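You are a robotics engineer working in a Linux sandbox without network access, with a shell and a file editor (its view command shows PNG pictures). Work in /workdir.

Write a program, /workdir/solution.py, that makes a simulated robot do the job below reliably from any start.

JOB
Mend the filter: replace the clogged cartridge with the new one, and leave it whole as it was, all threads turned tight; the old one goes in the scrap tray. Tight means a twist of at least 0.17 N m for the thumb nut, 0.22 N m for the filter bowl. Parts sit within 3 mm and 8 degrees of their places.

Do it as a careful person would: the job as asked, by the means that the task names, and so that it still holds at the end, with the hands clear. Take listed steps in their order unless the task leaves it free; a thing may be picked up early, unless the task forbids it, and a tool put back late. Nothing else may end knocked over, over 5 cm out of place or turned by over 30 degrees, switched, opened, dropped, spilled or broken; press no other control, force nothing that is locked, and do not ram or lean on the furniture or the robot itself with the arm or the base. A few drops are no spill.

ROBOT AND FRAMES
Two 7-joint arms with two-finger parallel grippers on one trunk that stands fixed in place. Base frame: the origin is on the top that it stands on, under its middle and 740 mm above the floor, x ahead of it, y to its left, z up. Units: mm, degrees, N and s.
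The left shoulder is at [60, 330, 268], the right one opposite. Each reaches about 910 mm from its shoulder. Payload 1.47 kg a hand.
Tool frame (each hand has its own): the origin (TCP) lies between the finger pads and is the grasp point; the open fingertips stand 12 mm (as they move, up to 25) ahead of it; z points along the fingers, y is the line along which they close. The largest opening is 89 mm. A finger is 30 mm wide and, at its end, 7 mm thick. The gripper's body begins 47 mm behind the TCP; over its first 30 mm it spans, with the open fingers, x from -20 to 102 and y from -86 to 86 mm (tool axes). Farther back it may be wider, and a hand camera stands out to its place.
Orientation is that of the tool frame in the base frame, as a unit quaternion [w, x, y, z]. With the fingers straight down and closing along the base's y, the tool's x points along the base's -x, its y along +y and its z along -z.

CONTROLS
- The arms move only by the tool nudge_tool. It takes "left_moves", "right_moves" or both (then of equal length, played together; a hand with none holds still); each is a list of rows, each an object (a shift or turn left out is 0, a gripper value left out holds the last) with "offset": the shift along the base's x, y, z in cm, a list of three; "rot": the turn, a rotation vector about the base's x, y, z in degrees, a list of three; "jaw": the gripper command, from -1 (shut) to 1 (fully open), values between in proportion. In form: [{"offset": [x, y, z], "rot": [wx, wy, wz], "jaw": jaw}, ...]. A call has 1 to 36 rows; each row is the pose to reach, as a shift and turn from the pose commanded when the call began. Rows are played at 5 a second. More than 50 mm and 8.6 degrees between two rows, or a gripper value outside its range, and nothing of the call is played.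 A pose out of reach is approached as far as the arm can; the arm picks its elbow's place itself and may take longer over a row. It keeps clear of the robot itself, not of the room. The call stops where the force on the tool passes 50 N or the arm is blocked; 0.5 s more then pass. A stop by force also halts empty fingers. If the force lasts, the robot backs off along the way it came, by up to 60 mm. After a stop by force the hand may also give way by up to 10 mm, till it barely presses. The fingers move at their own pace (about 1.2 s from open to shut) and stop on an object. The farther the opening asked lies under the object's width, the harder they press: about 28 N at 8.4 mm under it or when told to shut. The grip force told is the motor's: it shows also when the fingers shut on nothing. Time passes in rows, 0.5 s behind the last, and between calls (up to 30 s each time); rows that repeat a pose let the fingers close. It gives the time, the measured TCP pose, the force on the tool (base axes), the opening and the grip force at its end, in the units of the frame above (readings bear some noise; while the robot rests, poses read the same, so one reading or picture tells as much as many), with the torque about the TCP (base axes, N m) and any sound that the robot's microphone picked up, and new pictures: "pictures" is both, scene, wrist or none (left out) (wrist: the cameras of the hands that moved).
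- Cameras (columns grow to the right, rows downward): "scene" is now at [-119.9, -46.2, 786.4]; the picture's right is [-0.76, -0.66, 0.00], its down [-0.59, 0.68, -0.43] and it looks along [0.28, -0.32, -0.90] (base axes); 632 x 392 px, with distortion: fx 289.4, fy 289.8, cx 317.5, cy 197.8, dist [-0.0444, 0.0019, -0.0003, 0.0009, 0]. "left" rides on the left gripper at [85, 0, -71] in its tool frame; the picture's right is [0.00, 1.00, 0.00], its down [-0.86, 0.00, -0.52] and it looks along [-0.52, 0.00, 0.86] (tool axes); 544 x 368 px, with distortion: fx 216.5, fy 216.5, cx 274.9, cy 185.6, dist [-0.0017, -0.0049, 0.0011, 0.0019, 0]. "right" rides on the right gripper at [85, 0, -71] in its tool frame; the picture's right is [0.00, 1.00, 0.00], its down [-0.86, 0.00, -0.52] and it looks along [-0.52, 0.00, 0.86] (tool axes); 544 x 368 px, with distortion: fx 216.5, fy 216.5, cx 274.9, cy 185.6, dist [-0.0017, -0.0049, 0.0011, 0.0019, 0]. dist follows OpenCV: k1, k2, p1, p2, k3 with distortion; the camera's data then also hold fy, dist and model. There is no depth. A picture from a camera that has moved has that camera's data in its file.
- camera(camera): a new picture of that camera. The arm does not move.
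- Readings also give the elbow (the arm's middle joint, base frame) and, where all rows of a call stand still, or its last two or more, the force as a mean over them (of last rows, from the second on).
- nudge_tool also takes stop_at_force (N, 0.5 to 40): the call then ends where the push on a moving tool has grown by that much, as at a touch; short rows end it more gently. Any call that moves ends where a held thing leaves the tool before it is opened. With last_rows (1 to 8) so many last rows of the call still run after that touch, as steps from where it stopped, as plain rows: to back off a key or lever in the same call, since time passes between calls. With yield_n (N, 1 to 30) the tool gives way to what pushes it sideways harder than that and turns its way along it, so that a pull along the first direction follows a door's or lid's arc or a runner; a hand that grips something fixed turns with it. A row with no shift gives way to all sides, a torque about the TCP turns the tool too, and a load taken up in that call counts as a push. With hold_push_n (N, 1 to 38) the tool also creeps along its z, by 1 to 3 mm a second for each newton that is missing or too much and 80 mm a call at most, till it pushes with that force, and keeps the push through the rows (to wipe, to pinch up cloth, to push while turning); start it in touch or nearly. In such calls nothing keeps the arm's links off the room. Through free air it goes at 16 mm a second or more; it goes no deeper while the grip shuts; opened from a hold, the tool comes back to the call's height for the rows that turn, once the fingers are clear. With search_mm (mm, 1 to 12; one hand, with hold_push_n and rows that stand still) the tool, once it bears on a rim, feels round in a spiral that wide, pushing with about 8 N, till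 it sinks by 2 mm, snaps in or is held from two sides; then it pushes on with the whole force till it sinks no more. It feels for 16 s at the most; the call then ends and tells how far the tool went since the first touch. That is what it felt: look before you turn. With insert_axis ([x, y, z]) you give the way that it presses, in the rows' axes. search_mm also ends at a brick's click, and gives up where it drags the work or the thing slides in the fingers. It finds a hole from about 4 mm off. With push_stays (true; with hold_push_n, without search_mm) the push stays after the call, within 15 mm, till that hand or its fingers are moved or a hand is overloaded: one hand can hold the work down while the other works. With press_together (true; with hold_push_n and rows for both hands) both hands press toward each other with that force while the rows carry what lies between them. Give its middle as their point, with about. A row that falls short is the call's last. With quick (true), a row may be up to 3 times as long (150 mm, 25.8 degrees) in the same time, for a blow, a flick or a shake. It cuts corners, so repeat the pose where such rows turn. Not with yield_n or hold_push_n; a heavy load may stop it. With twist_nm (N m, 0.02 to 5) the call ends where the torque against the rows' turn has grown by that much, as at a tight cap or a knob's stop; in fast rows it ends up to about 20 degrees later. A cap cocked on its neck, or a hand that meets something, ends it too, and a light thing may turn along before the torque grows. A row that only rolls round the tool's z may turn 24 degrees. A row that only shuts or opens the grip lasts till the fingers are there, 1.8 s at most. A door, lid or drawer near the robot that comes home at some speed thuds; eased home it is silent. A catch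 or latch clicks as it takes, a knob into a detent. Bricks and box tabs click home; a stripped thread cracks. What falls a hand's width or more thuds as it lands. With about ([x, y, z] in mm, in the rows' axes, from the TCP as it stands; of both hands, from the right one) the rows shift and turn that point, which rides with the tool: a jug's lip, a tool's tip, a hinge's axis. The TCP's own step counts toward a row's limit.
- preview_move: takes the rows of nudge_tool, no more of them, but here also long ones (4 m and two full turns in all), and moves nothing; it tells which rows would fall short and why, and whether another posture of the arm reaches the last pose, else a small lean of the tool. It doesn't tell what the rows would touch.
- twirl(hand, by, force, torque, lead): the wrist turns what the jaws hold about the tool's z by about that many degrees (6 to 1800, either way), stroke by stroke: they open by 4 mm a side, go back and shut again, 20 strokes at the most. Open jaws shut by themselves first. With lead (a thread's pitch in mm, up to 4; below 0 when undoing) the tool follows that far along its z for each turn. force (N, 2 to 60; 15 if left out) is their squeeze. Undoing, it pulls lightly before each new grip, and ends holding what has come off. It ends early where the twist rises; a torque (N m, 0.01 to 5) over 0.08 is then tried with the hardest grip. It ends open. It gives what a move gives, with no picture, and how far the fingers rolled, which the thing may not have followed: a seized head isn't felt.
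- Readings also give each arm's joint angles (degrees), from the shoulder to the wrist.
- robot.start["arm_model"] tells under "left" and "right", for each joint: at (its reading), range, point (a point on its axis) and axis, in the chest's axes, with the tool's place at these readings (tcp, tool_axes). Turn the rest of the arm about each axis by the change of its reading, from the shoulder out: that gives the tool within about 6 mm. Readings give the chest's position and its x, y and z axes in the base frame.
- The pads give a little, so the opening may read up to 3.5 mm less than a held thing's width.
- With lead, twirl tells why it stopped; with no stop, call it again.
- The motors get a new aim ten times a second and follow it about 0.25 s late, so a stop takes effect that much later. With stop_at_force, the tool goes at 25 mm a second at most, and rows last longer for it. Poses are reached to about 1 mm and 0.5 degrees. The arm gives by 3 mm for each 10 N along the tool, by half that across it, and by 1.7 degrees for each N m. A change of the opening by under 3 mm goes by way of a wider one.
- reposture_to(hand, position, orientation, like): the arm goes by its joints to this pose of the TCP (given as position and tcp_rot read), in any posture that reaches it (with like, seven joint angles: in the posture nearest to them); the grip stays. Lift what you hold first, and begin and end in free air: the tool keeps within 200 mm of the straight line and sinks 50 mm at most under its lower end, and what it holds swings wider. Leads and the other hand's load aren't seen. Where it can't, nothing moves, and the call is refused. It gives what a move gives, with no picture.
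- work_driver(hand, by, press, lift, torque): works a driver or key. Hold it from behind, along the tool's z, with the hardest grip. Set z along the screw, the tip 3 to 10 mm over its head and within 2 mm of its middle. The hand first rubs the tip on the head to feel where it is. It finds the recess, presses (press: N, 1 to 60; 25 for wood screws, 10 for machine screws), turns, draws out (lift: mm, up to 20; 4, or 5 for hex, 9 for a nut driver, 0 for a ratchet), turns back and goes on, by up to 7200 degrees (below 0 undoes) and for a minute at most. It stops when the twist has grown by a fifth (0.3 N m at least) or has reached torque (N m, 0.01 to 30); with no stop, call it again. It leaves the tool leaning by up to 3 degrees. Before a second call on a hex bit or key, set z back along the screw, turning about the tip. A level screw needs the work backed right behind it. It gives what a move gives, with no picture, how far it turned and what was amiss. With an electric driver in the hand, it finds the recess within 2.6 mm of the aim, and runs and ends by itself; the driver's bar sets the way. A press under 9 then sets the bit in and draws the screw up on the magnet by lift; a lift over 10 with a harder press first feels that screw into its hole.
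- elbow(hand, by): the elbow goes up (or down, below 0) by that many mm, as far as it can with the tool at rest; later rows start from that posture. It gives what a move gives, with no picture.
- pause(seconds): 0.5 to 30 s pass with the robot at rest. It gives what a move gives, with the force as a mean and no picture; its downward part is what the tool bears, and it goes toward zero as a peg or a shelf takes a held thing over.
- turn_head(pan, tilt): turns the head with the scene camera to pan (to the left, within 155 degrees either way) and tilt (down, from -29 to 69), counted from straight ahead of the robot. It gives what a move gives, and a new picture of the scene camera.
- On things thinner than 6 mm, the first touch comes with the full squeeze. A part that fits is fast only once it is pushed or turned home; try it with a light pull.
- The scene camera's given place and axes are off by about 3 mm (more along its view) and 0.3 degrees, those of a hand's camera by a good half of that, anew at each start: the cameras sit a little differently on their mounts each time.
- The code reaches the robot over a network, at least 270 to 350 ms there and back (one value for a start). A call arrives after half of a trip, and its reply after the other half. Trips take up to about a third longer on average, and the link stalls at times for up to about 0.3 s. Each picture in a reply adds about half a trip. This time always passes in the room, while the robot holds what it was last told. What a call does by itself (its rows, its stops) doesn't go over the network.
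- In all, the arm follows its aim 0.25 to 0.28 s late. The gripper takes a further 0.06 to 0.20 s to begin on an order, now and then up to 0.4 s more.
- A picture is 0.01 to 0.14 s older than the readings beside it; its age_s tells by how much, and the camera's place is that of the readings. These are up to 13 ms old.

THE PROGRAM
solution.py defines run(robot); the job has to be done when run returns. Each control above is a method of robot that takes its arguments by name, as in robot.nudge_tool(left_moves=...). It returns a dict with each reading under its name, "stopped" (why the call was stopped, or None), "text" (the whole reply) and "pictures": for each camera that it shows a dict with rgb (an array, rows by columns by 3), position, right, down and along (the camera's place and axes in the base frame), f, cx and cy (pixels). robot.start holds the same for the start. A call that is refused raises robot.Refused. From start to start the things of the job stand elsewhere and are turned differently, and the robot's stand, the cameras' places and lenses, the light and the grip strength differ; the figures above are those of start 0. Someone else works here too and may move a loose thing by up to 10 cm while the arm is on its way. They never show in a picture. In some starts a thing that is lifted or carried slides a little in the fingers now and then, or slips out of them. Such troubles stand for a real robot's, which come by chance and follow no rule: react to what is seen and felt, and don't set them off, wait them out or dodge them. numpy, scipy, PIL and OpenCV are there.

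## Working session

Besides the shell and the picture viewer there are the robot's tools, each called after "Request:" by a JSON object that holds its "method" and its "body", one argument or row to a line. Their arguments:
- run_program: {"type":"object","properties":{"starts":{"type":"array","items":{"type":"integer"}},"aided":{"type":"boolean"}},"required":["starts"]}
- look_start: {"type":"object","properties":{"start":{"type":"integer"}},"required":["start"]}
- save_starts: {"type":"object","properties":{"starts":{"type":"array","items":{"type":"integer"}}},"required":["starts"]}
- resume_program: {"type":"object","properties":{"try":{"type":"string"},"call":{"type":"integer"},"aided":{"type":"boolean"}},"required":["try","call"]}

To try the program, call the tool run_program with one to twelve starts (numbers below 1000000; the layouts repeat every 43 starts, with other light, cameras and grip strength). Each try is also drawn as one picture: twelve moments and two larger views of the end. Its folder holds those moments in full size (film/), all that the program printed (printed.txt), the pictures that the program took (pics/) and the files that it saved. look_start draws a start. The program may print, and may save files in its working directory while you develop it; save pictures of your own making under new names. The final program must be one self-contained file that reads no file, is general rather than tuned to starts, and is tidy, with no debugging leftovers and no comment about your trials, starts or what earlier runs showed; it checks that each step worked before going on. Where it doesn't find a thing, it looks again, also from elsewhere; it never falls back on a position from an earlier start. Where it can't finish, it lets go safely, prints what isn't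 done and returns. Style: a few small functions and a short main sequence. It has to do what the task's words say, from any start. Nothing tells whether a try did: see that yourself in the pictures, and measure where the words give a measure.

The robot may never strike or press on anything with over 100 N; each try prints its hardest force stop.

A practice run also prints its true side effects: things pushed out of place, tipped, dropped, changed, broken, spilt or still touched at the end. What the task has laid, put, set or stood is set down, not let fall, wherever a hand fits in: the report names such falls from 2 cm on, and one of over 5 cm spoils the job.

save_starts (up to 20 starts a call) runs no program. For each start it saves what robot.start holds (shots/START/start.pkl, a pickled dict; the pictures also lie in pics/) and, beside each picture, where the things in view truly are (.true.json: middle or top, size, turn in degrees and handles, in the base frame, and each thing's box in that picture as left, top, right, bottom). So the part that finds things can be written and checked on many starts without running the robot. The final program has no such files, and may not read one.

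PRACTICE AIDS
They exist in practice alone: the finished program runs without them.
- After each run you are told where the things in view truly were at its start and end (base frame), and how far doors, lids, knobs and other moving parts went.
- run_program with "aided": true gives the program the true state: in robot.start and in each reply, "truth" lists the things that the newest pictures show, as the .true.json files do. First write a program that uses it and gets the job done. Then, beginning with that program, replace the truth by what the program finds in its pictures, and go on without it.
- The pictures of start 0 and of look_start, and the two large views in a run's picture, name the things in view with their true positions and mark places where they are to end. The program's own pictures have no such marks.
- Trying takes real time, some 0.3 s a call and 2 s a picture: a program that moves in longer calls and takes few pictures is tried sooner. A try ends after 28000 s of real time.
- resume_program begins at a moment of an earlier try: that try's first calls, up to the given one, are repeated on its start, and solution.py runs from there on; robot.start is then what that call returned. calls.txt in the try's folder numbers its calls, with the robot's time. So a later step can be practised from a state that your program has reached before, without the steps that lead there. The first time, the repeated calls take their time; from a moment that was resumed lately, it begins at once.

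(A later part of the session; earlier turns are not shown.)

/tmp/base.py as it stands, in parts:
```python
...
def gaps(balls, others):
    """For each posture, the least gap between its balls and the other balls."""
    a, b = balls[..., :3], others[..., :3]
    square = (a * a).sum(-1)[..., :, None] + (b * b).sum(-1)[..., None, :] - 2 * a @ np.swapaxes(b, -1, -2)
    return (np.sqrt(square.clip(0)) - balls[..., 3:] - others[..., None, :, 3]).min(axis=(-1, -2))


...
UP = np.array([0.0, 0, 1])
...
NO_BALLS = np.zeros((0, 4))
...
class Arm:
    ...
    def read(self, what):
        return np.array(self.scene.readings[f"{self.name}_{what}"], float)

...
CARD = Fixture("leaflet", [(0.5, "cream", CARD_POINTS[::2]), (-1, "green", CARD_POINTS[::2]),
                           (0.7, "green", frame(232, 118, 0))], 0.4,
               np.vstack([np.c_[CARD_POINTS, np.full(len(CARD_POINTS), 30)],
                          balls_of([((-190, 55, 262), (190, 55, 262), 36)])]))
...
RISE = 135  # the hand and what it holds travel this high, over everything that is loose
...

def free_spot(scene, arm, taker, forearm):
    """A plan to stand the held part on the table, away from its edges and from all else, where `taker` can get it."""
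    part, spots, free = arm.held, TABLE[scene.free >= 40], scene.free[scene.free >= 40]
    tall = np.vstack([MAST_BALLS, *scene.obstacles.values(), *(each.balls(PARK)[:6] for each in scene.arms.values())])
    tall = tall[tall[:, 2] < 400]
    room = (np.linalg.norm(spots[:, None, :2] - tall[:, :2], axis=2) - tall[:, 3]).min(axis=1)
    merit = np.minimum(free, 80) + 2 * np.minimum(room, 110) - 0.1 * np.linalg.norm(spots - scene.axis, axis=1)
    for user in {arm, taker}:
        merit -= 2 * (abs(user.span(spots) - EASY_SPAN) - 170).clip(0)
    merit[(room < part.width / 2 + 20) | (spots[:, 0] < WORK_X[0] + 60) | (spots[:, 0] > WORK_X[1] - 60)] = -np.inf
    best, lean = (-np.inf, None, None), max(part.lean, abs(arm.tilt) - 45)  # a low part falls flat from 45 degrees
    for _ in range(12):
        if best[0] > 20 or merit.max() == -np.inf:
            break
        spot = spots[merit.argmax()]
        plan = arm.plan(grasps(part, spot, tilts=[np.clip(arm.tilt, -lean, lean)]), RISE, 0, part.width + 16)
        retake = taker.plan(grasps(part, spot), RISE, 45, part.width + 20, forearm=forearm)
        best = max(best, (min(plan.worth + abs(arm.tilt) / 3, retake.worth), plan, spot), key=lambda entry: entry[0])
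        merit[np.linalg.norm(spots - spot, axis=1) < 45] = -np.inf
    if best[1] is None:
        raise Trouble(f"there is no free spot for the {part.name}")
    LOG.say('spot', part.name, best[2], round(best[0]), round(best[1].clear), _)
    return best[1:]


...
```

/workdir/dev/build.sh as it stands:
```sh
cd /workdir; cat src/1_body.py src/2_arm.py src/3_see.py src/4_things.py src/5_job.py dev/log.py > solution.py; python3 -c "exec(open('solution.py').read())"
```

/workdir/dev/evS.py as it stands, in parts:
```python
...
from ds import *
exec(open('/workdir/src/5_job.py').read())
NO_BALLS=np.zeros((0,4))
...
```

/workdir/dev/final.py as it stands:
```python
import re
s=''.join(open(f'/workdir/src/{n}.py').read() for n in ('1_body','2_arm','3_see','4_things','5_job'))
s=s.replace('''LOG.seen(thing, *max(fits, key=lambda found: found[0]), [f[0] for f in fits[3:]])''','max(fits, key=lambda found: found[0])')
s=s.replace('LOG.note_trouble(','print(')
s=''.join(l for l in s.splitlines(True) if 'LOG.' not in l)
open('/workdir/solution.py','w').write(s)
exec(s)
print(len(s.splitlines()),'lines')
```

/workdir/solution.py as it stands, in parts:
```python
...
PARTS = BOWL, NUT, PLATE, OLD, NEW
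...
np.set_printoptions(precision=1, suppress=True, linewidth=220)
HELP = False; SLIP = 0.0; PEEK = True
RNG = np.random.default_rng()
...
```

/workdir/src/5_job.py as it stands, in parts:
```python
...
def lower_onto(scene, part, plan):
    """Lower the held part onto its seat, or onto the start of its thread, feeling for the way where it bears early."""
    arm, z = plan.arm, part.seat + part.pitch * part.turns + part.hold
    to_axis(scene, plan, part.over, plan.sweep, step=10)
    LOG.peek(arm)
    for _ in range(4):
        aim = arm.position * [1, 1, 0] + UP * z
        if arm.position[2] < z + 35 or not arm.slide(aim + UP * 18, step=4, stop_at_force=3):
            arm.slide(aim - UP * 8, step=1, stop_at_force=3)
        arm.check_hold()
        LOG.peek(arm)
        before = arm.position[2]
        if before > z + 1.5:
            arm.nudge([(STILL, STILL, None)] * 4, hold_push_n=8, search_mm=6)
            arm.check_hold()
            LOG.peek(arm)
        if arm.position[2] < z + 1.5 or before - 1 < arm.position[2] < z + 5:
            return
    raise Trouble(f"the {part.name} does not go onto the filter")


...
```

```bash
cat /tmp/b1.txt /tmp/b2.txt
```

```text
0 len 4967 n 9 high ['f420', 'c448', 'c470'] spots [(35, 23), (32, 25), (16, 14), (22, 28)]   cpu 129
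1 len 2196 n 8 high ['f420'] spots [(34, 22), (46, 33), (32, 25)]   cpu 66
2 len 1753 n 8 high ['f420'] spots [(34, 22), (46, 33), (47, 25)]   cpu 59
3 len 4617 n 10 high ['f387', 's420', 'f420'] spots [(40, 23), (23, 8), (34, 25), (30, 22), (31, 28)]   cpu 100
4 len 5964 n 9 high ['f420', 'c545', 'c470', 'n568'] spots [(35, 23), (32, 25), (19, 12), (22, 26)]   cpu 115
5 len 3644 n 9 high [] spots [(36, 23), (46, 32), (40, 25), (42, 28)]   cpu 85
6 len 5625 n 9 high ['f379', 'c438', 'c470'] spots [(22, 23), (31, 29), (38, 25), (22, 26)]   cpu 133
7 len 4567 n 10 high ['f387', 's420', 'n501', 'f420'] spots [(40, 23), (20, 5), (34, 25), (41, 28), (44, 26)]   cpu 105
8 len 2128 n 9 high ['f420'] spots [(34, 22), (46, 33), (46, 25), (35, 28)]   cpu 71
9 len 4243 n 9 high ['f379', 'c405'] spots [(22, 23), (32, 25), (33, 25), (29, 28)]   cpu 99
10 len 2932 n 10 high [] spots [(29, 23), (41, 32), (42, 25), (37, 28), (47, 28)]   cpu 93
15 len 5365 n 10 high ['c646', 'n420', 'n420'] spots [(37, 23), (46, 32), (38, 25), (26, 27), (31, 28)]   cpu 119
16 len 2751 n 9 high [] spots [(42, 23), (45, 33), (40, 25), (45, 28)]   cpu 97
17 len 6352 n 10 high ['t517', 's629', 'c420', 'c409', 's420', 't389'] spots [(34, 23), (31, 22), (36, 25), (13, 26), (36, 28)]   cpu 129
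18 len 5678 n 10 high ['f405', 't420', 's429', 's452', 'f420'] spots [(40, 23), (35, 26), (43, 25), (39, 28), (42, 25)]   cpu 114
19 len 2887 n 9 high [] spots [(39, 23), (46, 32), (38, 25), (46, 28)]   cpu 94
20 len 3278 n 9 high ['s420'] spots [(37, 23), (46, 32), (38, 25), (46, 28)]   cpu 102
21 len 2490 n 8 high [] spots [(37, 23), (40, 32), (46, 25)]   cpu 84
22 len 1744 n 8 high ['f420'] spots [(34, 22), (46, 33), (46, 25)]   cpu 55
23 len 4591 n 9 high ['t377', 'c445'] spots [(41, 23), (29, 26), (42, 25), (44, 28)]   cpu 105
24 len 2543 n 9 high [] spots [(30, 23), (47, 33), (38, 25), (40, 28)]   cpu 50
25 len 3374 n 9 high ['t408'] spots [(38, 23), (39, 32), (41, 25), (37, 28)]   cpu 68
26 len 2035 n 8 high [] spots [(42, 23), (41, 32), (46, 25)]   cpu 109
```

```bash
cd /workdir; python3 - <<'E'
s=open('/tmp/base.py').read()
a='''    merit = np.minimum(free, 80) + 2 * np.minimum(room, 110) - 0.1 * np.linalg.norm(spots - scene.axis, axis=1)
'''
b='''    merit = np.minimum(free, 80) + 2 * np.minimum(room, 110)
    for end in (arm.position * [1, 1, 0], scene.axis):
        merit -= 0.07 * np.linalg.norm(spots - end, axis=1) + 40 * crosses_leaflet(scene, spots, end)
'''
assert a in s
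s=s.replace(a,b).replace('def free_spot(','''def crosses_leaflet(scene, spots, end):
    """For each spot, whether the straight way from it to the end leads over the leaflet."""
    card = np.vstack([[0, 0, -999, 0], scene.obstacles.get(CARD.name, NO_BALLS)])
    ways = np.linspace(spots, end, 14, axis=1) + UP * RISE
    return gaps(np.dstack([ways, np.full(ways.shape[:2], 30)]), card) < 0


def free_spot(''')
open('/tmp/v1.py','w').write(s)
E
sleep 240; cat /tmp/b1.txt /tmp/b2.txt | tail -n +12 | grep -v "^1[5-9] \|^2[0-6] "
```

```text
11 len 4913 n 9 high ['f379', 'c356', 'c470'] spots [(22, 23), (23, 20), (38, 25), (22, 26)]   cpu 140
12 len 3659 n 9 high ['s366', 's410'] spots [(36, 23), (44, 31), (31, 25), (42, 28)]   cpu 76
13 len 2222 n 8 high ['f420'] spots [(34, 22), (46, 33), (32, 25)]   cpu 70
27 len 6272 n 10 high ['f420', 'c545', 'c470', 'n631'] spots [(35, 23), (32, 25), (19, 12), (22, 26), (31, 28)]   cpu 188
```

```bash
cd /workdir; export OMP_NUM_THREADS=1; sleep 100; tail -n 2 /tmp/b1.txt /tmp/b2.txt; (python3 dev/ft3.py /tmp/v1.py 0 3 4 6 7 9 12 > /tmp/c1.txt 2>&1 & python3 dev/ft3.py /tmp/v1.py 15 17 18 20 23 25 27 > /tmp/c2.txt 2>&1; wait); cat /tmp/c1.txt /tmp/c2.txt
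```

```text
==> /tmp/b1.txt <==
14 len 3691 n 10 high ['t420'] spots [(44, 23), (39, 30), (41, 23), (39, 28), (36, 26)]   cpu 112
TOTAL len 57127 n 136 high 29 mean h 341.0

==> /tmp/b2.txt <==
27 len 6272 n 10 high ['f420', 'c545', 'c470', 'n631'] spots [(35, 23), (32, 25), (19, 12), (22, 26), (31, 28)]   cpu 188
28 len 6505 n 9 high ['f379', 'c512', 'c470', 's353'] spots [(22, 23), (34, 32), (16, 11), (22, 26)]   cpu 144
Still running in the background as job /tmp/bash_jobs.1000/46a9dc830ee8 (pid 10190).
```

```bash
cat /tmp/c1.txt /tmp/c2.txt
```

```text
0 len 4967 n 9 high ['f420', 'c448', 'c470'] spots [(35, 23), (32, 25), (16, 14), (22, 28)]   cpu 138
3 len 4626 n 10 high ['f387', 's420', 'f420'] spots [(40, 23), (23, 8), (34, 25), (30, 22), (25, 28)]   cpu 119
4 len 5964 n 9 high ['f420', 'c545', 'c470', 'n568'] spots [(35, 23), (32, 25), (19, 12), (22, 26)]   cpu 115
6 len 5768 n 9 high ['f379', 'c438', 'c470', 't420'] spots [(22, 23), (31, 29), (19, 12), (22, 26)]   cpu 144
7 len 4479 n 10 high ['f387', 's420', 'n555', 'f420'] spots [(40, 23), (20, 5), (34, 25), (41, 28), (44, 26)]   cpu 159
9 len 4243 n 9 high ['f379', 'c405'] spots [(22, 23), (32, 25), (33, 25), (29, 28)]   cpu 128
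12 len 2439 n 9 high [] spots [(36, 23), (44, 33), (46, 25), (42, 28)]   cpu 64
TOTAL len 32488 n 65 high 20 mean h 370.0
15 len 4844 n 10 high ['c646', 'n393'] spots [(37, 23), (46, 32), (38, 25), (26, 27), (43, 28)]   cpu 142
17 len 6069 n 10 high ['t517', 'c792', 'c475', 'c401'] spots [(34, 23), (31, 22), (26, 24), (22, 25), (33, 28)]   cpu 119
18 len 4015 n 10 high ['f409', 't420', 'f420'] spots [(40, 23), (35, 26), (27, 25), (24, 28), (20, 12)]   cpu 130
20 len 3278 n 9 high ['s420'] spots [(37, 23), (46, 32), (38, 25), (46, 28)]   cpu 123
23 len 3332 n 9 high ['t377'] spots [(41, 23), (29, 26), (41, 25), (20, 15)]   cpu 159
25 len 3070 n 9 high [] spots [(38, 23), (36, 26), (40, 25), (42, 28)]   cpu 77
27 len 6272 n 10 high ['f420', 'c545', 'c470', 'n631'] spots [(35, 23), (32, 25), (19, 12), (22, 26), (31, 28)]   cpu 185
TOTAL len 30883 n 67 high 15 mean h 370.0
```

```bash
cd /workdir; for f in runs/03[2-9]*/log.txt; do grep -B3 "hold_push_n': 8, 'search_mm" $f | grep -A3 "slide<lower_onto" | grep "lower_onto<put_on" | grep -v camera | sed -E 's/.*\[ *[-0-9.]+ +[-0-9.]+ +([-0-9.]+) *\] yaw.* w ([0-9.]+) .*/\2:\1/' | tr '\n' ' ' ; echo; done | grep . | cut -c1-200; python3 -c "
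exec(open('solution.py').read())
for p in PARTS: print(p.name, p.seat+p.pitch*p.turns+p.hold)"
```

```text
38.9:123.1 38.9:118.7 37.0:166.1 37.0:158.6 24.0:178.9 24.0:175.2 
36.8:162.8 36.8:157.9 24.3:178.9 24.3:175.3 
24.8:179.2 24.8:176. 
38.2:132.7 38.2:123.5 38.2:123.5 38.2:123.3 38.2:123.4 38.2:123.6 38.2:123.7 38.2:122.9 35.8:168.7 35.8:158.2 
36.8:178.2 36.8:158.8 24.8:178.9 24.8:174.9 
39.6:127.2 39.6:117.9 35.9:178.1 35.9:157.7 
24.9:178.5 24.3:175.5 
38.9:127.3 38.9:118.5 
40.0:126.9 40.0:118. 35.3:163.8 35.3:158.2 24.5:179.1 24.5:175.4 
24.9:179.1 24.2:175.8 
36.8:178.5 36.8:158.8 24.0:180.3 24.0:175.7 
24.7:179.4 24.7:175.4 
38.8:128.1 38.8:118.8 
39.5:128. 39.5:118.9 
39.0:127.7 39.0:119.3 
39.5:121. 39.5:117.8 36.7:178.8 36.5:158.8 
35.8:174. 35.8:157.6 23.8:180.1 23.8:175.8 
35.3:181.1 35.3:158.6 24.6:181.6 24.6:176.7 
38.3:123.4 38.3:123.5 38.3:123.6 38.3:123.5 38.3:123.5 38.3:123.6 38.3:123.7 38.3:123.8 40.1:125.4 40.1:116.9 
38.3:124.7 38.3:124.7 38.3:124.8 38.3:124.6 38.3:124.6 38.3:124.4 38.3:124.5 38.3:124.4 38.6:134.8 38.6:123.7 38.6:123.7 38.6:124.3 38.6:124.3 38.6:124.2 38.6:124.2 38.6:123.6 25.1:180.9 24.5:174.9 
38.9:130.6 38.9:120.6 38.9:120.6 38.9:120.5 35.6:178.4 35.6:157.8 
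35.6:160. 35.6:158.9 
filter bowl 154.42713291638958
thumb nut 175.88852339059596
seal plate 158.17333292312742
clogged cartridge 117.88877434122992
new cartridge 117.88877434122992
```

```bash
cd /workdir; python3 - <<'E'
p='src/5_job.py'; s=open(p).read()
a="before - 1 < arm.position[2] < z + 5:\n"
assert a in s
s=s.replace(a,"before - 1 < arm.position[2] < z + 8:  # it may have slid in the fingers\n")
open(p,'w').write(s)
E
python3 dev/final.py; awk 'length>120' solution.py; grep -n "LOG\|truth\|pickle\|open(" solution.py; cp solution.py dev/final_v2.py
```

```text
1183 lines
```

Request:
{"method": "run_program", "body": {
  "starts": [40,41,42,204,211,219,232,247,263,275,286,298]
}}

```text
start 40: the program ran to its end; ended at 1252 s after 496 calls; force stops 0; side effects: none; picture: runs/040_start40/film.png
truly, at the start (base frame, mm): new cartridge middle [226.0, -103.0, 35.0], turned -111.0 degrees; seal plate middle [150.0, -180.0, 137.0], turned -90.0 degrees; thumb nut middle [150.0, -180.0, 149.0], turned -90.0 degrees; filter bowl middle [150.0, -180.0, 109.0], turned -90.0 degrees; clogged cartridge middle [150.0, -180.0, 97.0], turned -90.0 degrees; scrap tray top [150.0, 150.0, 4.0], turned -90.0 degrees; leaflet middle [443.0, -384.0, 133.0], turned -111.0 degrees
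truly, at the end (base frame, mm): new cartridge middle [150.0, -180.0, 97.0], turned -76.0 degrees; seal plate middle [151.0, -180.0, 137.0], turned -15.0 degrees; thumb nut middle [150.0, -180.0, 149.0], turned 68.0 degrees; filter bowl middle [150.0, -180.0, 109.0], turned 72.0 degrees; clogged cartridge middle [169.0, 120.0, 39.0], turned -70.0 degrees; scrap tray top [150.0, 150.0, 4.0], turned -90.0 degrees
The filter is mended.

start 41: the program ran to its end; ended at 1619 s after 599 calls; force stops 0; side effects: none; picture: runs/040_start41/film.png
truly, at the start (base frame, mm): new cartridge middle [123.0, -167.0, 35.0], turned -121.0 degrees; seal plate middle [0.0, -170.0, 137.0], turned 90.0 degrees; thumb nut middle [0.0, -170.0, 149.0], turned 90.0 degrees; filter bowl middle [0.0, -170.0, 109.0], turned 90.0 degrees; clogged cartridge middle [0.0, -170.0, 97.0], turned 90.0 degrees
truly, at the end (base frame, mm): new cartridge middle [0.0, -170.0, 97.0], turned -164.0 degrees; seal plate middle [0.0, -169.0, 137.0], turned 49.0 degrees; thumb nut middle [0.0, -170.0, 149.0], turned 67.0 degrees; filter bowl middle [0.0, -170.0, 109.0], turned -106.0 degrees; clogged cartridge middle [-2.0, -499.0, 39.0], turned 30.0 degrees
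Trouble: the fingers missed the seal plate.
The filter is mended.

start 42: the program ran to its end; ended at 1664 s after 600 calls; force stops 0; side effects: none; picture: runs/040_start42/film.png
truly, at the start (base frame, mm): new cartridge middle [144.0, -125.0, 35.0], turned -135.0 degrees; seal plate middle [0.0, -170.0, 137.0], turned 90.0 degrees; thumb nut middle [0.0, -170.0, 149.0], turned 90.0 degrees; filter bowl middle [0.0, -170.0, 109.0], turned 90.0 degrees; clogged cartridge middle [0.0, -170.0, 97.0], turned 90.0 degrees; scrap tray top [0.0, -500.0, 4.0], turned 90.0 degrees
truly, at the end (base frame, mm): new cartridge middle [0.0, -170.0, 97.0], turned -140.0 degrees; seal plate middle [0.0, -170.0, 137.0], turned 85.0 degrees; thumb nut middle [0.0, -170.0, 149.0], turned 106.0 degrees; filter bowl middle [0.0, -170.0, 109.0], turned -110.0 degrees
Trouble: the left arm finds no clear way.
The filter is mended.

start 204: the program ran to its end; ended at 1450 s after 568 calls; force stops 0; side effects: none; picture: runs/040_start204/film.png
truly, at the start (base frame, mm): new cartridge middle [183.0, -309.0, 35.0], turned -115.0 degrees; seal plate middle [150.0, -180.0, 137.0], turned -90.0 degrees; thumb nut middle [150.0, -180.0, 149.0], turned -90.0 degrees; filter bowl middle [150.0, -180.0, 109.0], turned -90.0 degrees; clogged cartridge middle [150.0, -180.0, 97.0], turned -90.0 degrees; scrap tray top [150.0, 150.0, 4.0], turned -90.0 degrees; leaflet middle [382.0, -405.0, 133.0], turned -99.0 degrees
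truly, at the end (base frame, mm): new cartridge middle [150.0, -180.0, 97.0], turned -160.0 degrees; seal plate middle [151.0, -180.0, 137.0], turned -93.0 degrees; thumb nut middle [150.0, -180.0, 149.0], turned -8.0 degrees; filter bowl middle [150.0, -180.0, 109.0], turned 93.0 degrees; clogged cartridge middle [149.0, 150.0, 39.0], turned -55.0 degrees; scrap tray top [150.0, 150.0, 4.0], turned -90.0 degrees
The filter is mended.

start 211: the program ran to its end; ended at 1430 s after 553 calls; force stops 0; side effects: none; picture: runs/040_start211/film.png
truly, at the start (base frame, mm): new cartridge middle [118.0, 13.0, 35.0], turned -154.0 degrees; seal plate middle [100.0, -170.0, 137.0], turned 90.0 degrees; thumb nut middle [100.0, -170.0, 149.0], turned 90.0 degrees; filter bowl middle [100.0, -170.0, 109.0], turned 90.0 degrees; clogged cartridge middle [100.0, -170.0, 97.0], turned 90.0 degrees; scrap tray top [100.0, -500.0, 4.0], turned 90.0 degrees
truly, at the end (base frame, mm): new cartridge middle [100.0, -170.0, 97.0], turned -158.0 degrees; seal plate middle [100.0, -170.0, 137.0], turned 45.0 degrees; thumb nut middle [100.0, -170.0, 149.0], turned 178.0 degrees; filter bowl middle [100.0, -170.0, 109.0], turned -118.0 degrees; clogged cartridge middle [98.0, -500.0, 39.0], turned 24.0 degrees; scrap tray top [100.0, -500.0, 4.0], turned 90.0 degrees
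The filter is mended.

start 219: the program ran to its end; ended at 1440 s after 550 calls; force stops 0; side effects: none; picture: runs/040_start219/film.png
truly, at the start (base frame, mm): new cartridge middle [110.0, 130.0, 35.0], turned 69.0 degrees; seal plate middle [0.0, -170.0, 137.0], turned 90.0 degrees; thumb nut middle [0.0, -170.0, 149.0], turned 90.0 degrees; filter bowl middle [0.0, -170.0, 109.0], turned 90.0 degrees; clogged cartridge middle [0.0, -170.0, 97.0], turned 90.0 degrees; scrap tray top [0.0, -500.0, 4.0], turned 90.0 degrees
truly, at the end (base frame, mm): new cartridge middle [0.0, -170.0, 97.0], turned 45.0 degrees; seal plate middle [0.0, -171.0, 137.0], turned 25.0 degrees; thumb nut middle [0.0, -170.0, 149.0], turned 70.0 degrees; filter bowl middle [0.0, -170.0, 109.0], turned -107.0 degrees
The filter is mended.

start 232: the program ran to its end; ended at 1585 s after 613 calls; force stops 0; side effects: none; picture: runs/040_start232/film.png
truly, at the start (base frame, mm): new cartridge middle [109.0, -86.0, 35.0], turned 27.0 degrees; seal plate middle [100.0, 170.0, 137.0], turned -90.0 degrees; thumb nut middle [100.0, 170.0, 149.0], turned -90.0 degrees; filter bowl middle [100.0, 170.0, 109.0], turned -90.0 degrees; clogged cartridge middle [100.0, 170.0, 97.0], turned -90.0 degrees; scrap tray top [100.0, 500.0, 4.0], turned -90.0 degrees; leaflet middle [323.0, 12.0, 133.0], turned -107.0 degrees
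truly, at the end (base frame, mm): new cartridge middle [100.0, 170.0, 97.0], turned 66.0 degrees; seal plate middle [101.0, 170.0, 137.0], turned -76.0 degrees; thumb nut middle [100.0, 170.0, 149.0], turned 30.0 degrees; filter bowl middle [100.0, 170.0, 109.0], turned -50.0 degrees; clogged cartridge middle [99.0, 501.0, 39.0], turned -17.0 degrees; scrap tray top [100.0, 500.0, 4.0], turned -90.0 degrees
The filter is mended.

start 247: the program ran to its end; ended at 1434 s after 557 calls; force stops 0; side effects: none; picture: runs/040_start247/film.png
truly, at the start (base frame, mm): new cartridge middle [183.0, -309.0, 35.0], turned -115.0 degrees; seal plate middle [150.0, -180.0, 137.0], turned -90.0 degrees; thumb nut middle [150.0, -180.0, 149.0], turned -90.0 degrees; filter bowl middle [150.0, -180.0, 109.0], turned -90.0 degrees; clogged cartridge middle [150.0, -180.0, 97.0], turned -90.0 degrees; leaflet middle [383.0, -405.0, 133.0], turned -99.0 degrees; scrap tray middle [150.0, 150.0, 20.0], turned -90.0 degrees
truly, at the end (base frame, mm): new cartridge middle [150.0, -180.0, 97.0], turned -79.0 degrees; seal plate middle [149.0, -180.0, 137.0], turned -33.0 degrees; thumb nut middle [150.0, -180.0, 149.0], turned -28.0 degrees; filter bowl middle [150.0, -180.0, 109.0], turned 73.0 degrees; clogged cartridge middle [149.0, 149.0, 39.0], turned -55.0 degrees; scrap tray top [150.0, 150.0, 4.0], turned -90.0 degrees
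The filter is mended.

start 263: the program ran to its end; ended at 1678 s after 612 calls; force stops 0; side effects: none; picture: runs/040_start263/film.png
truly, at the start (base frame, mm): new cartridge middle [416.0, -52.0, 35.0], turned 163.0 degrees; seal plate middle [350.0, -220.0, 137.0], turned 90.0 degrees; thumb nut middle [350.0, -220.0, 149.0], turned 90.0 degrees; filter bowl middle [350.0, -220.0, 109.0], turned 90.0 degrees; clogged cartridge middle [350.0, -220.0, 97.0], turned 90.0 degrees; scrap tray top [350.0, -550.0, 4.0], turned 90.0 degrees; leaflet middle [186.0, -9.0, 133.0], turned 88.0 degrees; scrap tray middle [350.0, -550.0, 20.0], turned 90.0 degrees
truly, at the end (base frame, mm): new cartridge middle [349.0, -220.0, 97.0], turned 136.0 degrees; seal plate middle [350.0, -220.0, 137.0], turned 65.0 degrees; thumb nut middle [350.0, -220.0, 149.0], turned -106.0 degrees; filter bowl middle [350.0, -220.0, 109.0], turned -119.0 degrees; clogged cartridge middle [348.0, -549.0, 39.0], turned 115.0 degrees; scrap tray top [350.0, -550.0, 4.0], turned 90.0 degrees
Trouble: the right arm finds no clear way.
Trouble: the right arm finds no clear way.
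Trouble: the right arm finds no clear way.
Trouble: the fingers missed the clogged cartridge.
The filter is mended.

start 275: the program ran to its end; ended at 1433 s after 552 calls; force stops 0; side effects: none; picture: runs/040_start275/film.png
truly, at the start (base frame, mm): new cartridge middle [109.0, -86.0, 35.0], turned 27.0 degrees; seal plate middle [100.0, 170.0, 137.0], turned -90.0 degrees; thumb nut middle [100.0, 170.0, 149.0], turned -90.0 degrees; filter bowl middle [100.0, 170.0, 109.0], turned -90.0 degrees; clogged cartridge middle [100.0, 170.0, 97.0], turned -90.0 degrees; scrap tray top [100.0, 500.0, 4.0], turned -90.0 degrees; leaflet middle [320.0, 5.0, 133.0], turned -107.0 degrees
truly, at the end (base frame, mm): new cartridge middle [100.0, 170.0, 97.0], turned 66.0 degrees; seal plate middle [101.0, 170.0, 137.0], turned -75.0 degrees; thumb nut middle [100.0, 170.0, 149.0], turned 16.0 degrees; filter bowl middle [100.0, 170.0, 109.0], turned -61.0 degrees; clogged cartridge middle [103.0, 500.0, 39.0], turned -75.0 degrees
The filter is mended.

start 286: the program ran to its end; ended at 1434 s after 556 calls; force stops 0; side effects: none; picture: runs/040_start286/film.png
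truly, at the start (base frame, mm): new cartridge middle [119.0, -108.0, 35.0], turned -162.0 degrees; seal plate middle [0.0, -170.0, 137.0], turned 90.0 degrees; thumb nut middle [0.0, -170.0, 149.0], turned 90.0 degrees; filter bowl middle [0.0, -170.0, 109.0], turned 90.0 degrees; clogged cartridge middle [0.0, -170.0, 97.0], turned 90.0 degrees; scrap tray top [0.0, -500.0, 4.0], turned 90.0 degrees
truly, at the end (base frame, mm): new cartridge middle [0.0, -170.0, 97.0], turned -167.0 degrees; seal plate middle [0.0, -171.0, 137.0], turned 25.0 degrees; thumb nut middle [0.0, -170.0, 149.0], turned 110.0 degrees; filter bowl middle [0.0, -170.0, 109.0], turned 156.0 degrees
Trouble: the seal plate is not in the left hand.
The filter is mended.

start 298: the program ran to its end; ended at 1312 s after 530 calls; force stops 0; side effects: none; picture: runs/040_start298/film.png
truly, at the start (base frame, mm): new cartridge middle [226.0, -103.0, 35.0], turned -111.0 degrees; seal plate middle [150.0, -180.0, 137.0], turned -90.0 degrees; thumb nut middle [150.0, -180.0, 149.0], turned -90.0 degrees; filter bowl middle [150.0, -180.0, 109.0], turned -90.0 degrees; clogged cartridge middle [150.0, -180.0, 97.0], turned -90.0 degrees; scrap tray top [150.0, 150.0, 4.0], turned -90.0 degrees; leaflet middle [443.0, -384.0, 133.0], turned -111.0 degrees; scrap tray middle [150.0, 150.0, 20.0], turned -90.0 degrees
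truly, at the end (base frame, mm): new cartridge middle [150.0, -180.0, 97.0], turned -77.0 degrees; seal plate middle [151.0, -180.0, 137.0], turned -55.0 degrees; thumb nut middle [150.0, -180.0, 149.0], turned -23.0 degrees; filter bowl middle [150.0, -180.0, 109.0], turned 64.0 degrees; clogged cartridge middle [150.0, 151.0, 39.0], turned -55.0 degrees; scrap tray top [150.0, 150.0, 4.0], turned -90.0 degrees
The filter is mended.
```

```bash
cd /workdir; ls runs/040_start42 runs/040_start42/film; ls runs/040_start42/pics | tail -30 | tr '\n' ' '; python3 - <<'E'
import cv2,numpy as np
ims=[cv2.imread(f'runs/040_start{s}/film.png')[600:] for s in (42,219,286)]
cv2.imwrite('v.png',np.vstack(ims))
E
```

```text
runs/040_start42:
calls.txt
film
film.png
pics
printed.txt
solution.py

runs/040_start42/film:
00_0s.png
01_41s.png
02_101s.png
03_153s.png
04_216s.png
05_356s.png
06_491s.png
07_845s.png
08_994s.png
09_1174s.png
10_1445s.png
11_1664s.png
249_left.json 249_left.png 265_left.json 265_left.png 273_left.json 273_left.png 299_left.json 299_left.png 307_left.json 307_left.png 318_right.json 318_right.png 347_right.json 347_right.png 355_right.json 355_right.png 364_right.json 364_right.png 383_right.json 383_right.png 391_right.json 391_right.png 403_left.json 403_left.png 432_left.json 432_left.png 457_left.json 457_left.png 581_left.json 581_left.png 
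```

View /workdir/v.png

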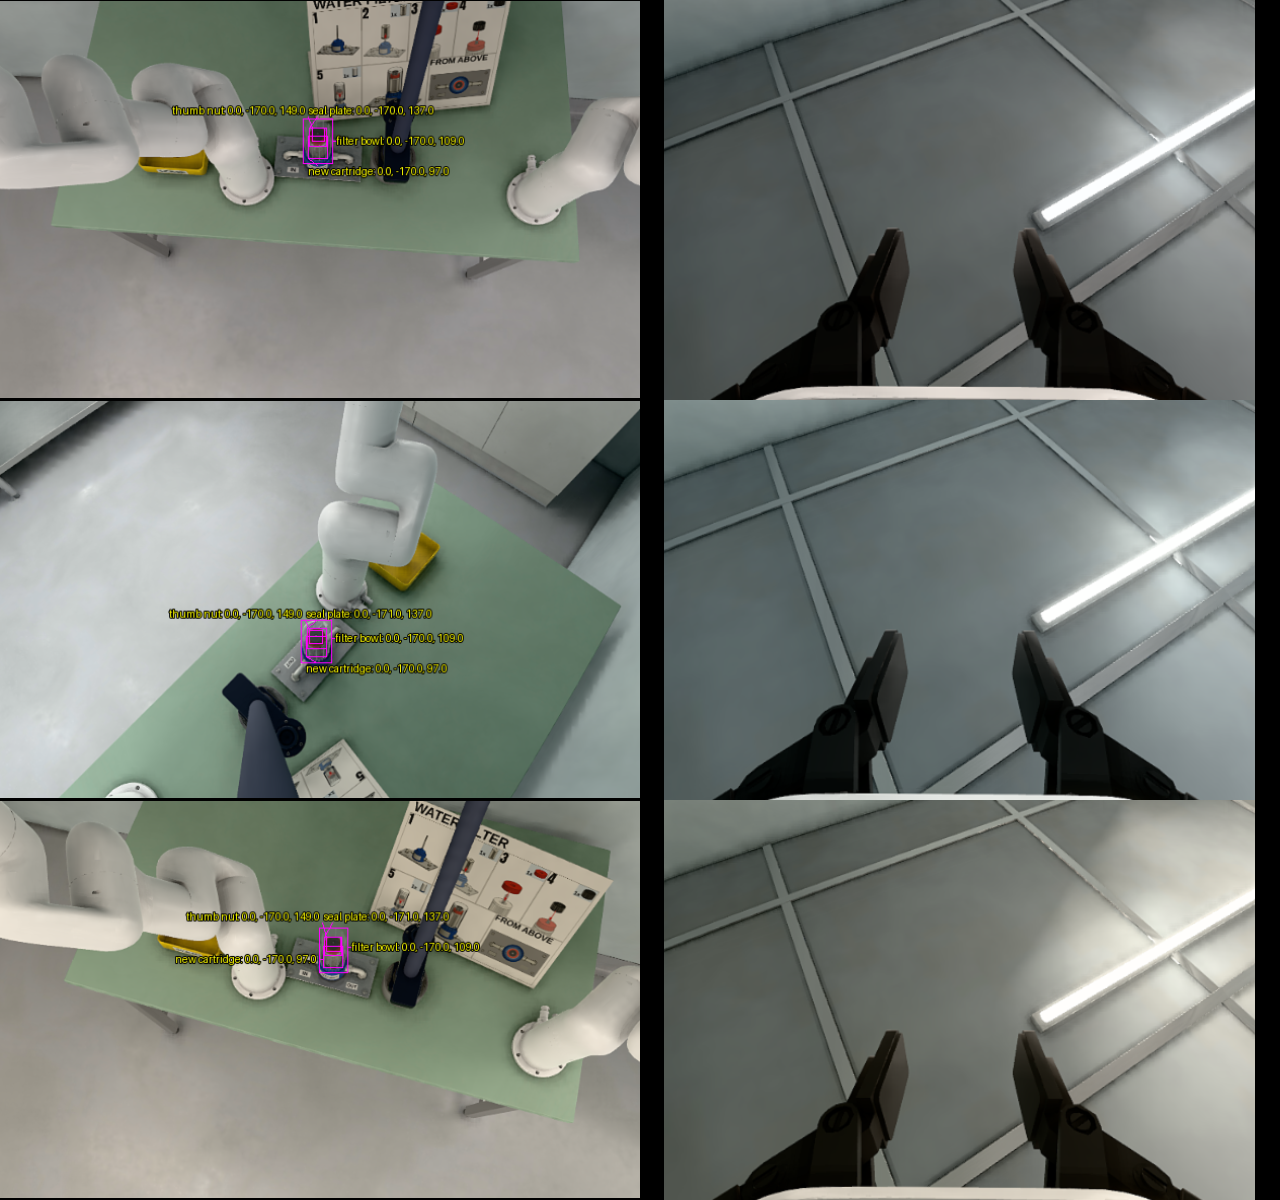

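```bash
cd /workdir; python3 - <<'E'
import cv2,numpy as np,glob
ims=[]
for s in (42,219,286):
    f=sorted(glob.glob(f'runs/040_start{s}/pics/*_right.png'))[-1]; print(f)
    ims.append(cv2.imread(f))
cv2.imwrite('v.png',np.hstack(ims))
E
head -5 runs/040_start263/calls.txt | cut -c1-300; grep -c . runs/040_start263/calls.txt; grep -h twirl runs/040_start40/calls.txt | cut -c1-400
```

```text
runs/040_start42/pics/391_right.png
runs/040_start219/pics/336_right.png
runs/040_start286/pics/344_right.png
1 1.2 s nudge_tool
2 3.7 s reposture_to
3 5.8 s reposture_to
4 7.8 s reposture_to
5 10.0 s reposture_to
612
413 1021.4 s twirl
417 1037.8 s twirl
484 1217.4 s twirl
488 1233.2 s twirl
```

View /workdir/v.png

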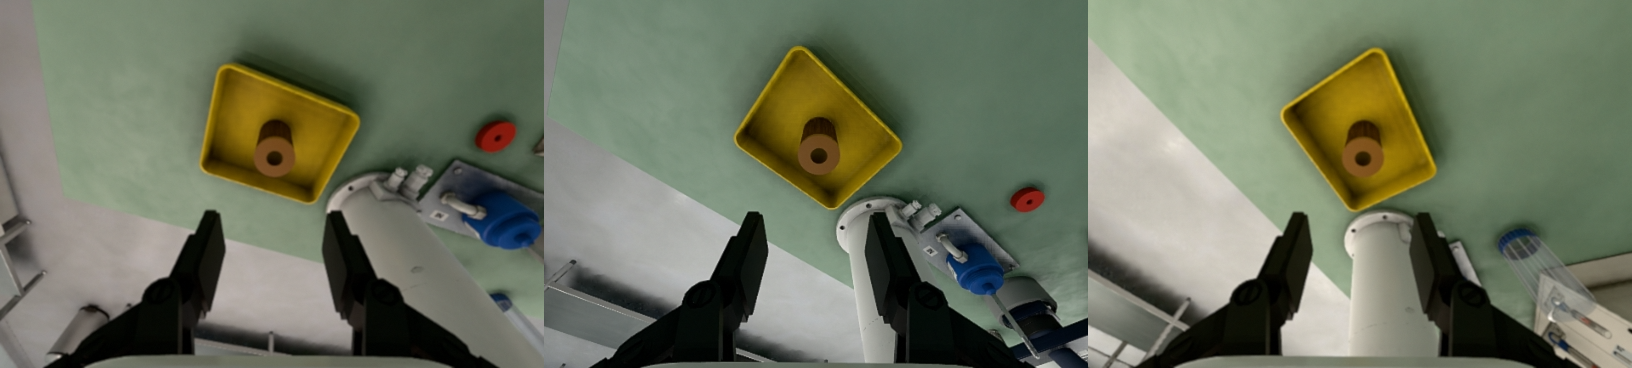

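```bash
cd /workdir; sh dev/build.sh; sed -i 's/PEEK = True/PEEK = False/' solution.py
```

```text
(no output)
```

View /workdir/runs/040_start263/film.png

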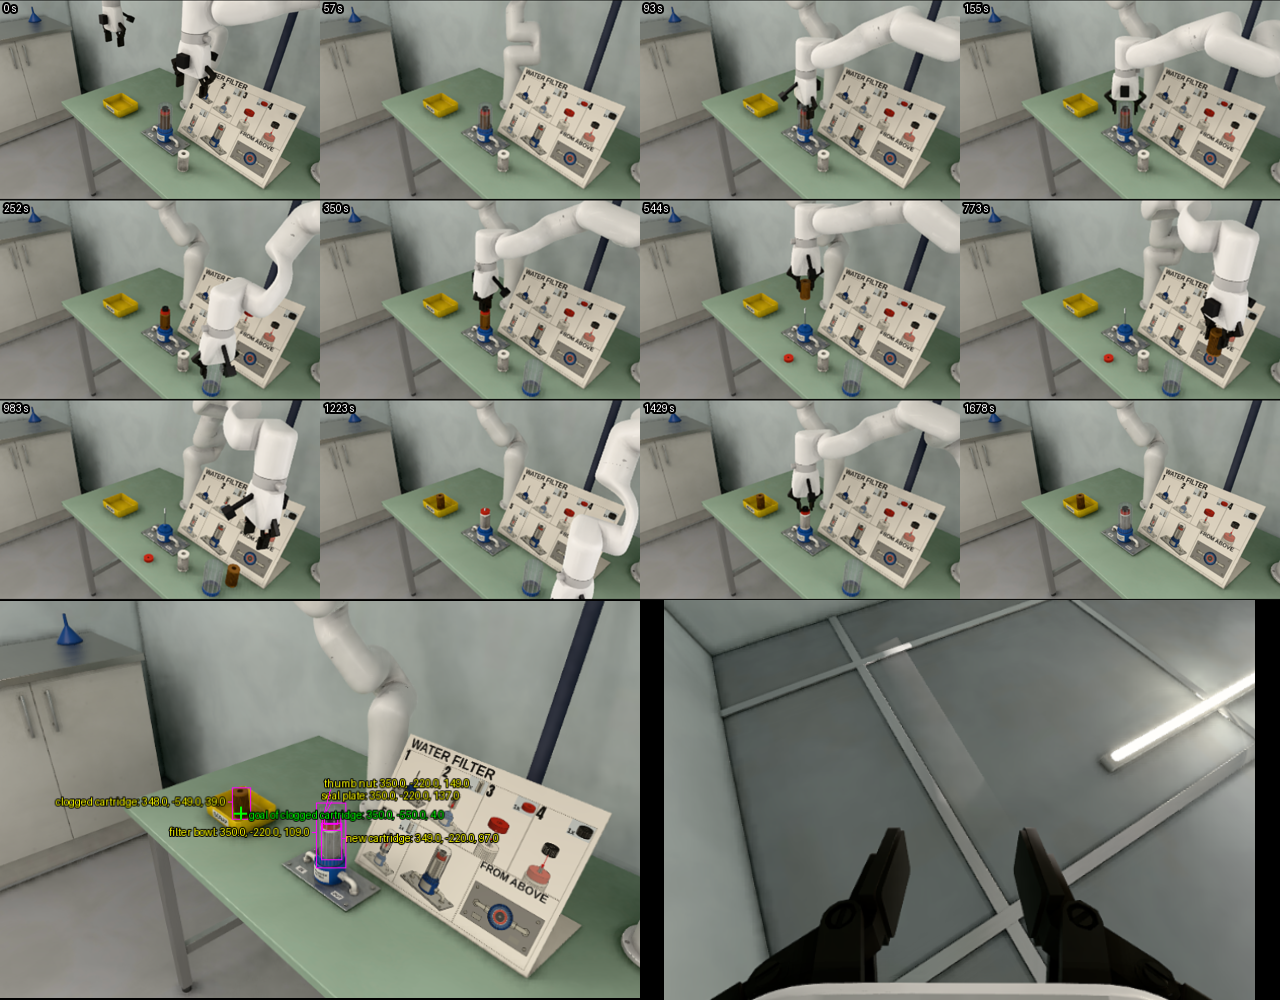

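Request:
{"method": "run_program", "body": {
  "starts": [263,41,42],
  "aided": true
}}

```text
start 263: the program ran to its end; ended at 2186 s after 840 calls; force stops 0; side effects: wf old on the floor; picture: runs/041_start263/film.png
truly, at the start (base frame, mm): new cartridge middle [416.0, -52.0, 35.0], turned 163.0 degrees; seal plate middle [350.0, -220.0, 137.0], turned 90.0 degrees; thumb nut middle [350.0, -220.0, 149.0], turned 90.0 degrees; filter bowl middle [350.0, -220.0, 109.0], turned 90.0 degrees; clogged cartridge middle [350.0, -220.0, 97.0], turned 90.0 degrees; scrap tray top [350.0, -550.0, 4.0], turned 90.0 degrees; leaflet middle [186.0, -9.0, 133.0], turned 88.0 degrees; scrap tray middle [350.0, -550.0, 20.0], turned 90.0 degrees
truly, at the end (base frame, mm): new cartridge middle [350.0, -220.0, 97.0], turned 163.0 degrees; seal plate middle [350.0, -220.0, 137.0], turned 85.0 degrees; thumb nut middle [350.0, -220.0, 149.0], turned -147.0 degrees; filter bowl middle [350.0, -220.0, 109.0], turned -112.0 degrees; clogged cartridge middle [1688.0, -1231.0, -720.0], turned -8.0 degrees; scrap tray top [350.0, -550.0, 4.0], turned 90.0 degrees
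Not done: scrap: clogged cartridge

start 41: the program ran to its end; ended at 1603 s after 576 calls; force stops 0; side effects: none; picture: runs/041_start41/film.png
truly, at the start (base frame, mm): new cartridge middle [123.0, -167.0, 35.0], turned -121.0 degrees; seal plate middle [0.0, -170.0, 137.0], turned 90.0 degrees; thumb nut middle [0.0, -170.0, 149.0], turned 90.0 degrees; filter bowl middle [0.0, -170.0, 109.0], turned 90.0 degrees; clogged cartridge middle [0.0, -170.0, 97.0], turned 90.0 degrees
truly, at the end (base frame, mm): new cartridge middle [0.0, -170.0, 97.0], turned -165.0 degrees; seal plate middle [1.0, -170.0, 137.0], turned 88.0 degrees; thumb nut middle [0.0, -170.0, 149.0], turned 69.0 degrees; filter bowl middle [0.0, -170.0, 109.0], turned -107.0 degrees; clogged cartridge middle [-3.0, -499.0, 39.0], turned 29.0 degrees
The filter is mended.

start 42: the program ran to its end; ended at 1788 s after 630 calls; force stops 0; side effects: none; picture: runs/041_start42/film.png
truly, at the start (base frame, mm): new cartridge middle [144.0, -125.0, 35.0], turned -135.0 degrees; seal plate middle [0.0, -170.0, 137.0], turned 90.0 degrees; thumb nut middle [0.0, -170.0, 149.0], turned 90.0 degrees; filter bowl middle [0.0, -170.0, 109.0], turned 90.0 degrees; clogged cartridge middle [0.0, -170.0, 97.0], turned 90.0 degrees; scrap tray top [0.0, -500.0, 4.0], turned 90.0 degrees
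truly, at the end (base frame, mm): new cartridge middle [0.0, -170.0, 97.0], turned -141.0 degrees; seal plate middle [1.0, -170.0, 137.0], turned 84.0 degrees; thumb nut middle [0.0, -170.0, 149.0], turned 108.0 degrees; filter bowl middle [0.0, -170.0, 109.0], turned -66.0 degrees
The filter is mended.
```

```bash
cd /workdir; python3 dev/final.py; grep -n "TROUBLE\|^spot\|^fetch\|seen clog" runs/041_start263/log.txt | cut -c1-170; echo; grep -n "TROUBLE" runs/041_start4[12]/log.txt
```

```text
1183 lines
108:spot filter bowl [420.  80.   0.] 36 23 1
213:spot thumb nut [440. 220.   0.] 41 33 1
242:spot seal plate [ 480. -170.    0.] 46 25 1
261:spot clogged cartridge [350. 250.   0.] 42 28 2
276:seen clogged cartridge 0.62 [350.6 250.   35. ]   err [0.6 1. ] tilt 0 
277:fetch clogged cartridge right 24.7 45 [60.3 38.3  4.9 69.  -3.2 72.8  5. ]
286:seen clogged cartridge 0.71 [349.4 250.6  35. ]   err [-0.6  1.6] tilt 0 
297:TROUBLE the right hand stopped 38 mm short (stopped in row 12 (right hand): the held thing left the tool; the commanded pose is now the measured one)
310:seen clogged cartridge 0.74 [352.5 266.2  35. ]  [74. 25.] err [-1.5  1.2] tilt 0 
311:fetch clogged cartridge right 17.1 45 [61.9 42.7  3.5 61.7 -2.4 75.6 85. ]
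315:seen clogged cartridge 0.74 [353.8 266.2  35. ]   err [-0.2  1.2] tilt 0 
330:TROUBLE the clogged cartridge is not in the right hand
342:seen clogged cartridge 0.12 [-156.2 -699.4   20. ] lying [10. 12.] err [-1844.2   531.6] tilt 90 BAD
366:seen clogged cartridge 0.13 [275.  -61.2  35. ]  [13. 12.] err [-1413.   1169.8] tilt 90 BAD
409:TROUBLE the right arm finds no clear way
421:seen clogged cartridge 0.12 [-155.6 -690.    20. ] lying [11. 12.] err [-1843.6   541. ] tilt 90 BAD
445:seen clogged cartridge 0.13 [424.4 -55.   35. ]  [13. 12.] err [-1263.6  1176. ] tilt 90 BAD
488:TROUBLE the right arm finds no clear way
500:seen clogged cartridge 0.12 [-156.2 -690.    20. ] lying [11. 12.] err [-1844.2   541. ] tilt 90 BAD
524:seen clogged cartridge 0.12 [ 321.2 -620.6   20. ] lying [11. 12.] err [-1366.8   610.4] tilt 90 BAD
549:TROUBLE the left arm was stopped on its way (stopped (left hand): the arm was blocked (upper arm on something outside); the commanded pose is now the measured one)
567:seen clogged cartridge 0.11 [-156.9 -693.8   20. ] lying [11. 11.] err [-1844.9   537.2] tilt 90 BAD
590:seen clogged cartridge 0.12 [283.1  10.   35. ]  [12. 12.] err [-1404.9  1241. ] tilt 90 BAD
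623:TROUBLE the right arm finds no clear way
624:fetch new cartridge left 38.6 45 [ 57.6  12.2 -11.5 108.3   2.8  59.8 -35. ]
639:TROUBLE the fingers missed the new cartridge
654:fetch new cartridge left 20.8 45 [38.2 26.1 15.3 89.2 -7.3 65.7 15. ]
682:fetch seal plate left 32.1 45 [ 59.   41.  -14.   70.4   9.7  69.7  65. ]
710:fetch thumb nut left 42.6 45 [ 126.9   24.2 -114.   137.6   26.9   55.8   95. ]
824:fetch filter bowl left 88.1 45 [ 133.5   23.9 -107.   121.7   24.8   67.7   95. ]

runs/041_start42/log.txt:237:TROUBLE the left hand stopped 5 mm short (stopped in row 10 (left hand): the held thing left the tool; the commanded pose is now the measured one)
runs/041_start42/log.txt:264:TROUBLE the left arm finds no clear way
runs/041_start42/log.txt:389:TROUBLE the seal plate is not in the left hand
runs/041_start42/log.txt:409:TROUBLE the left arm finds no clear way
runs/041_start42/log.txt:593:TROUBLE the thread of the filter bowl did not take
```

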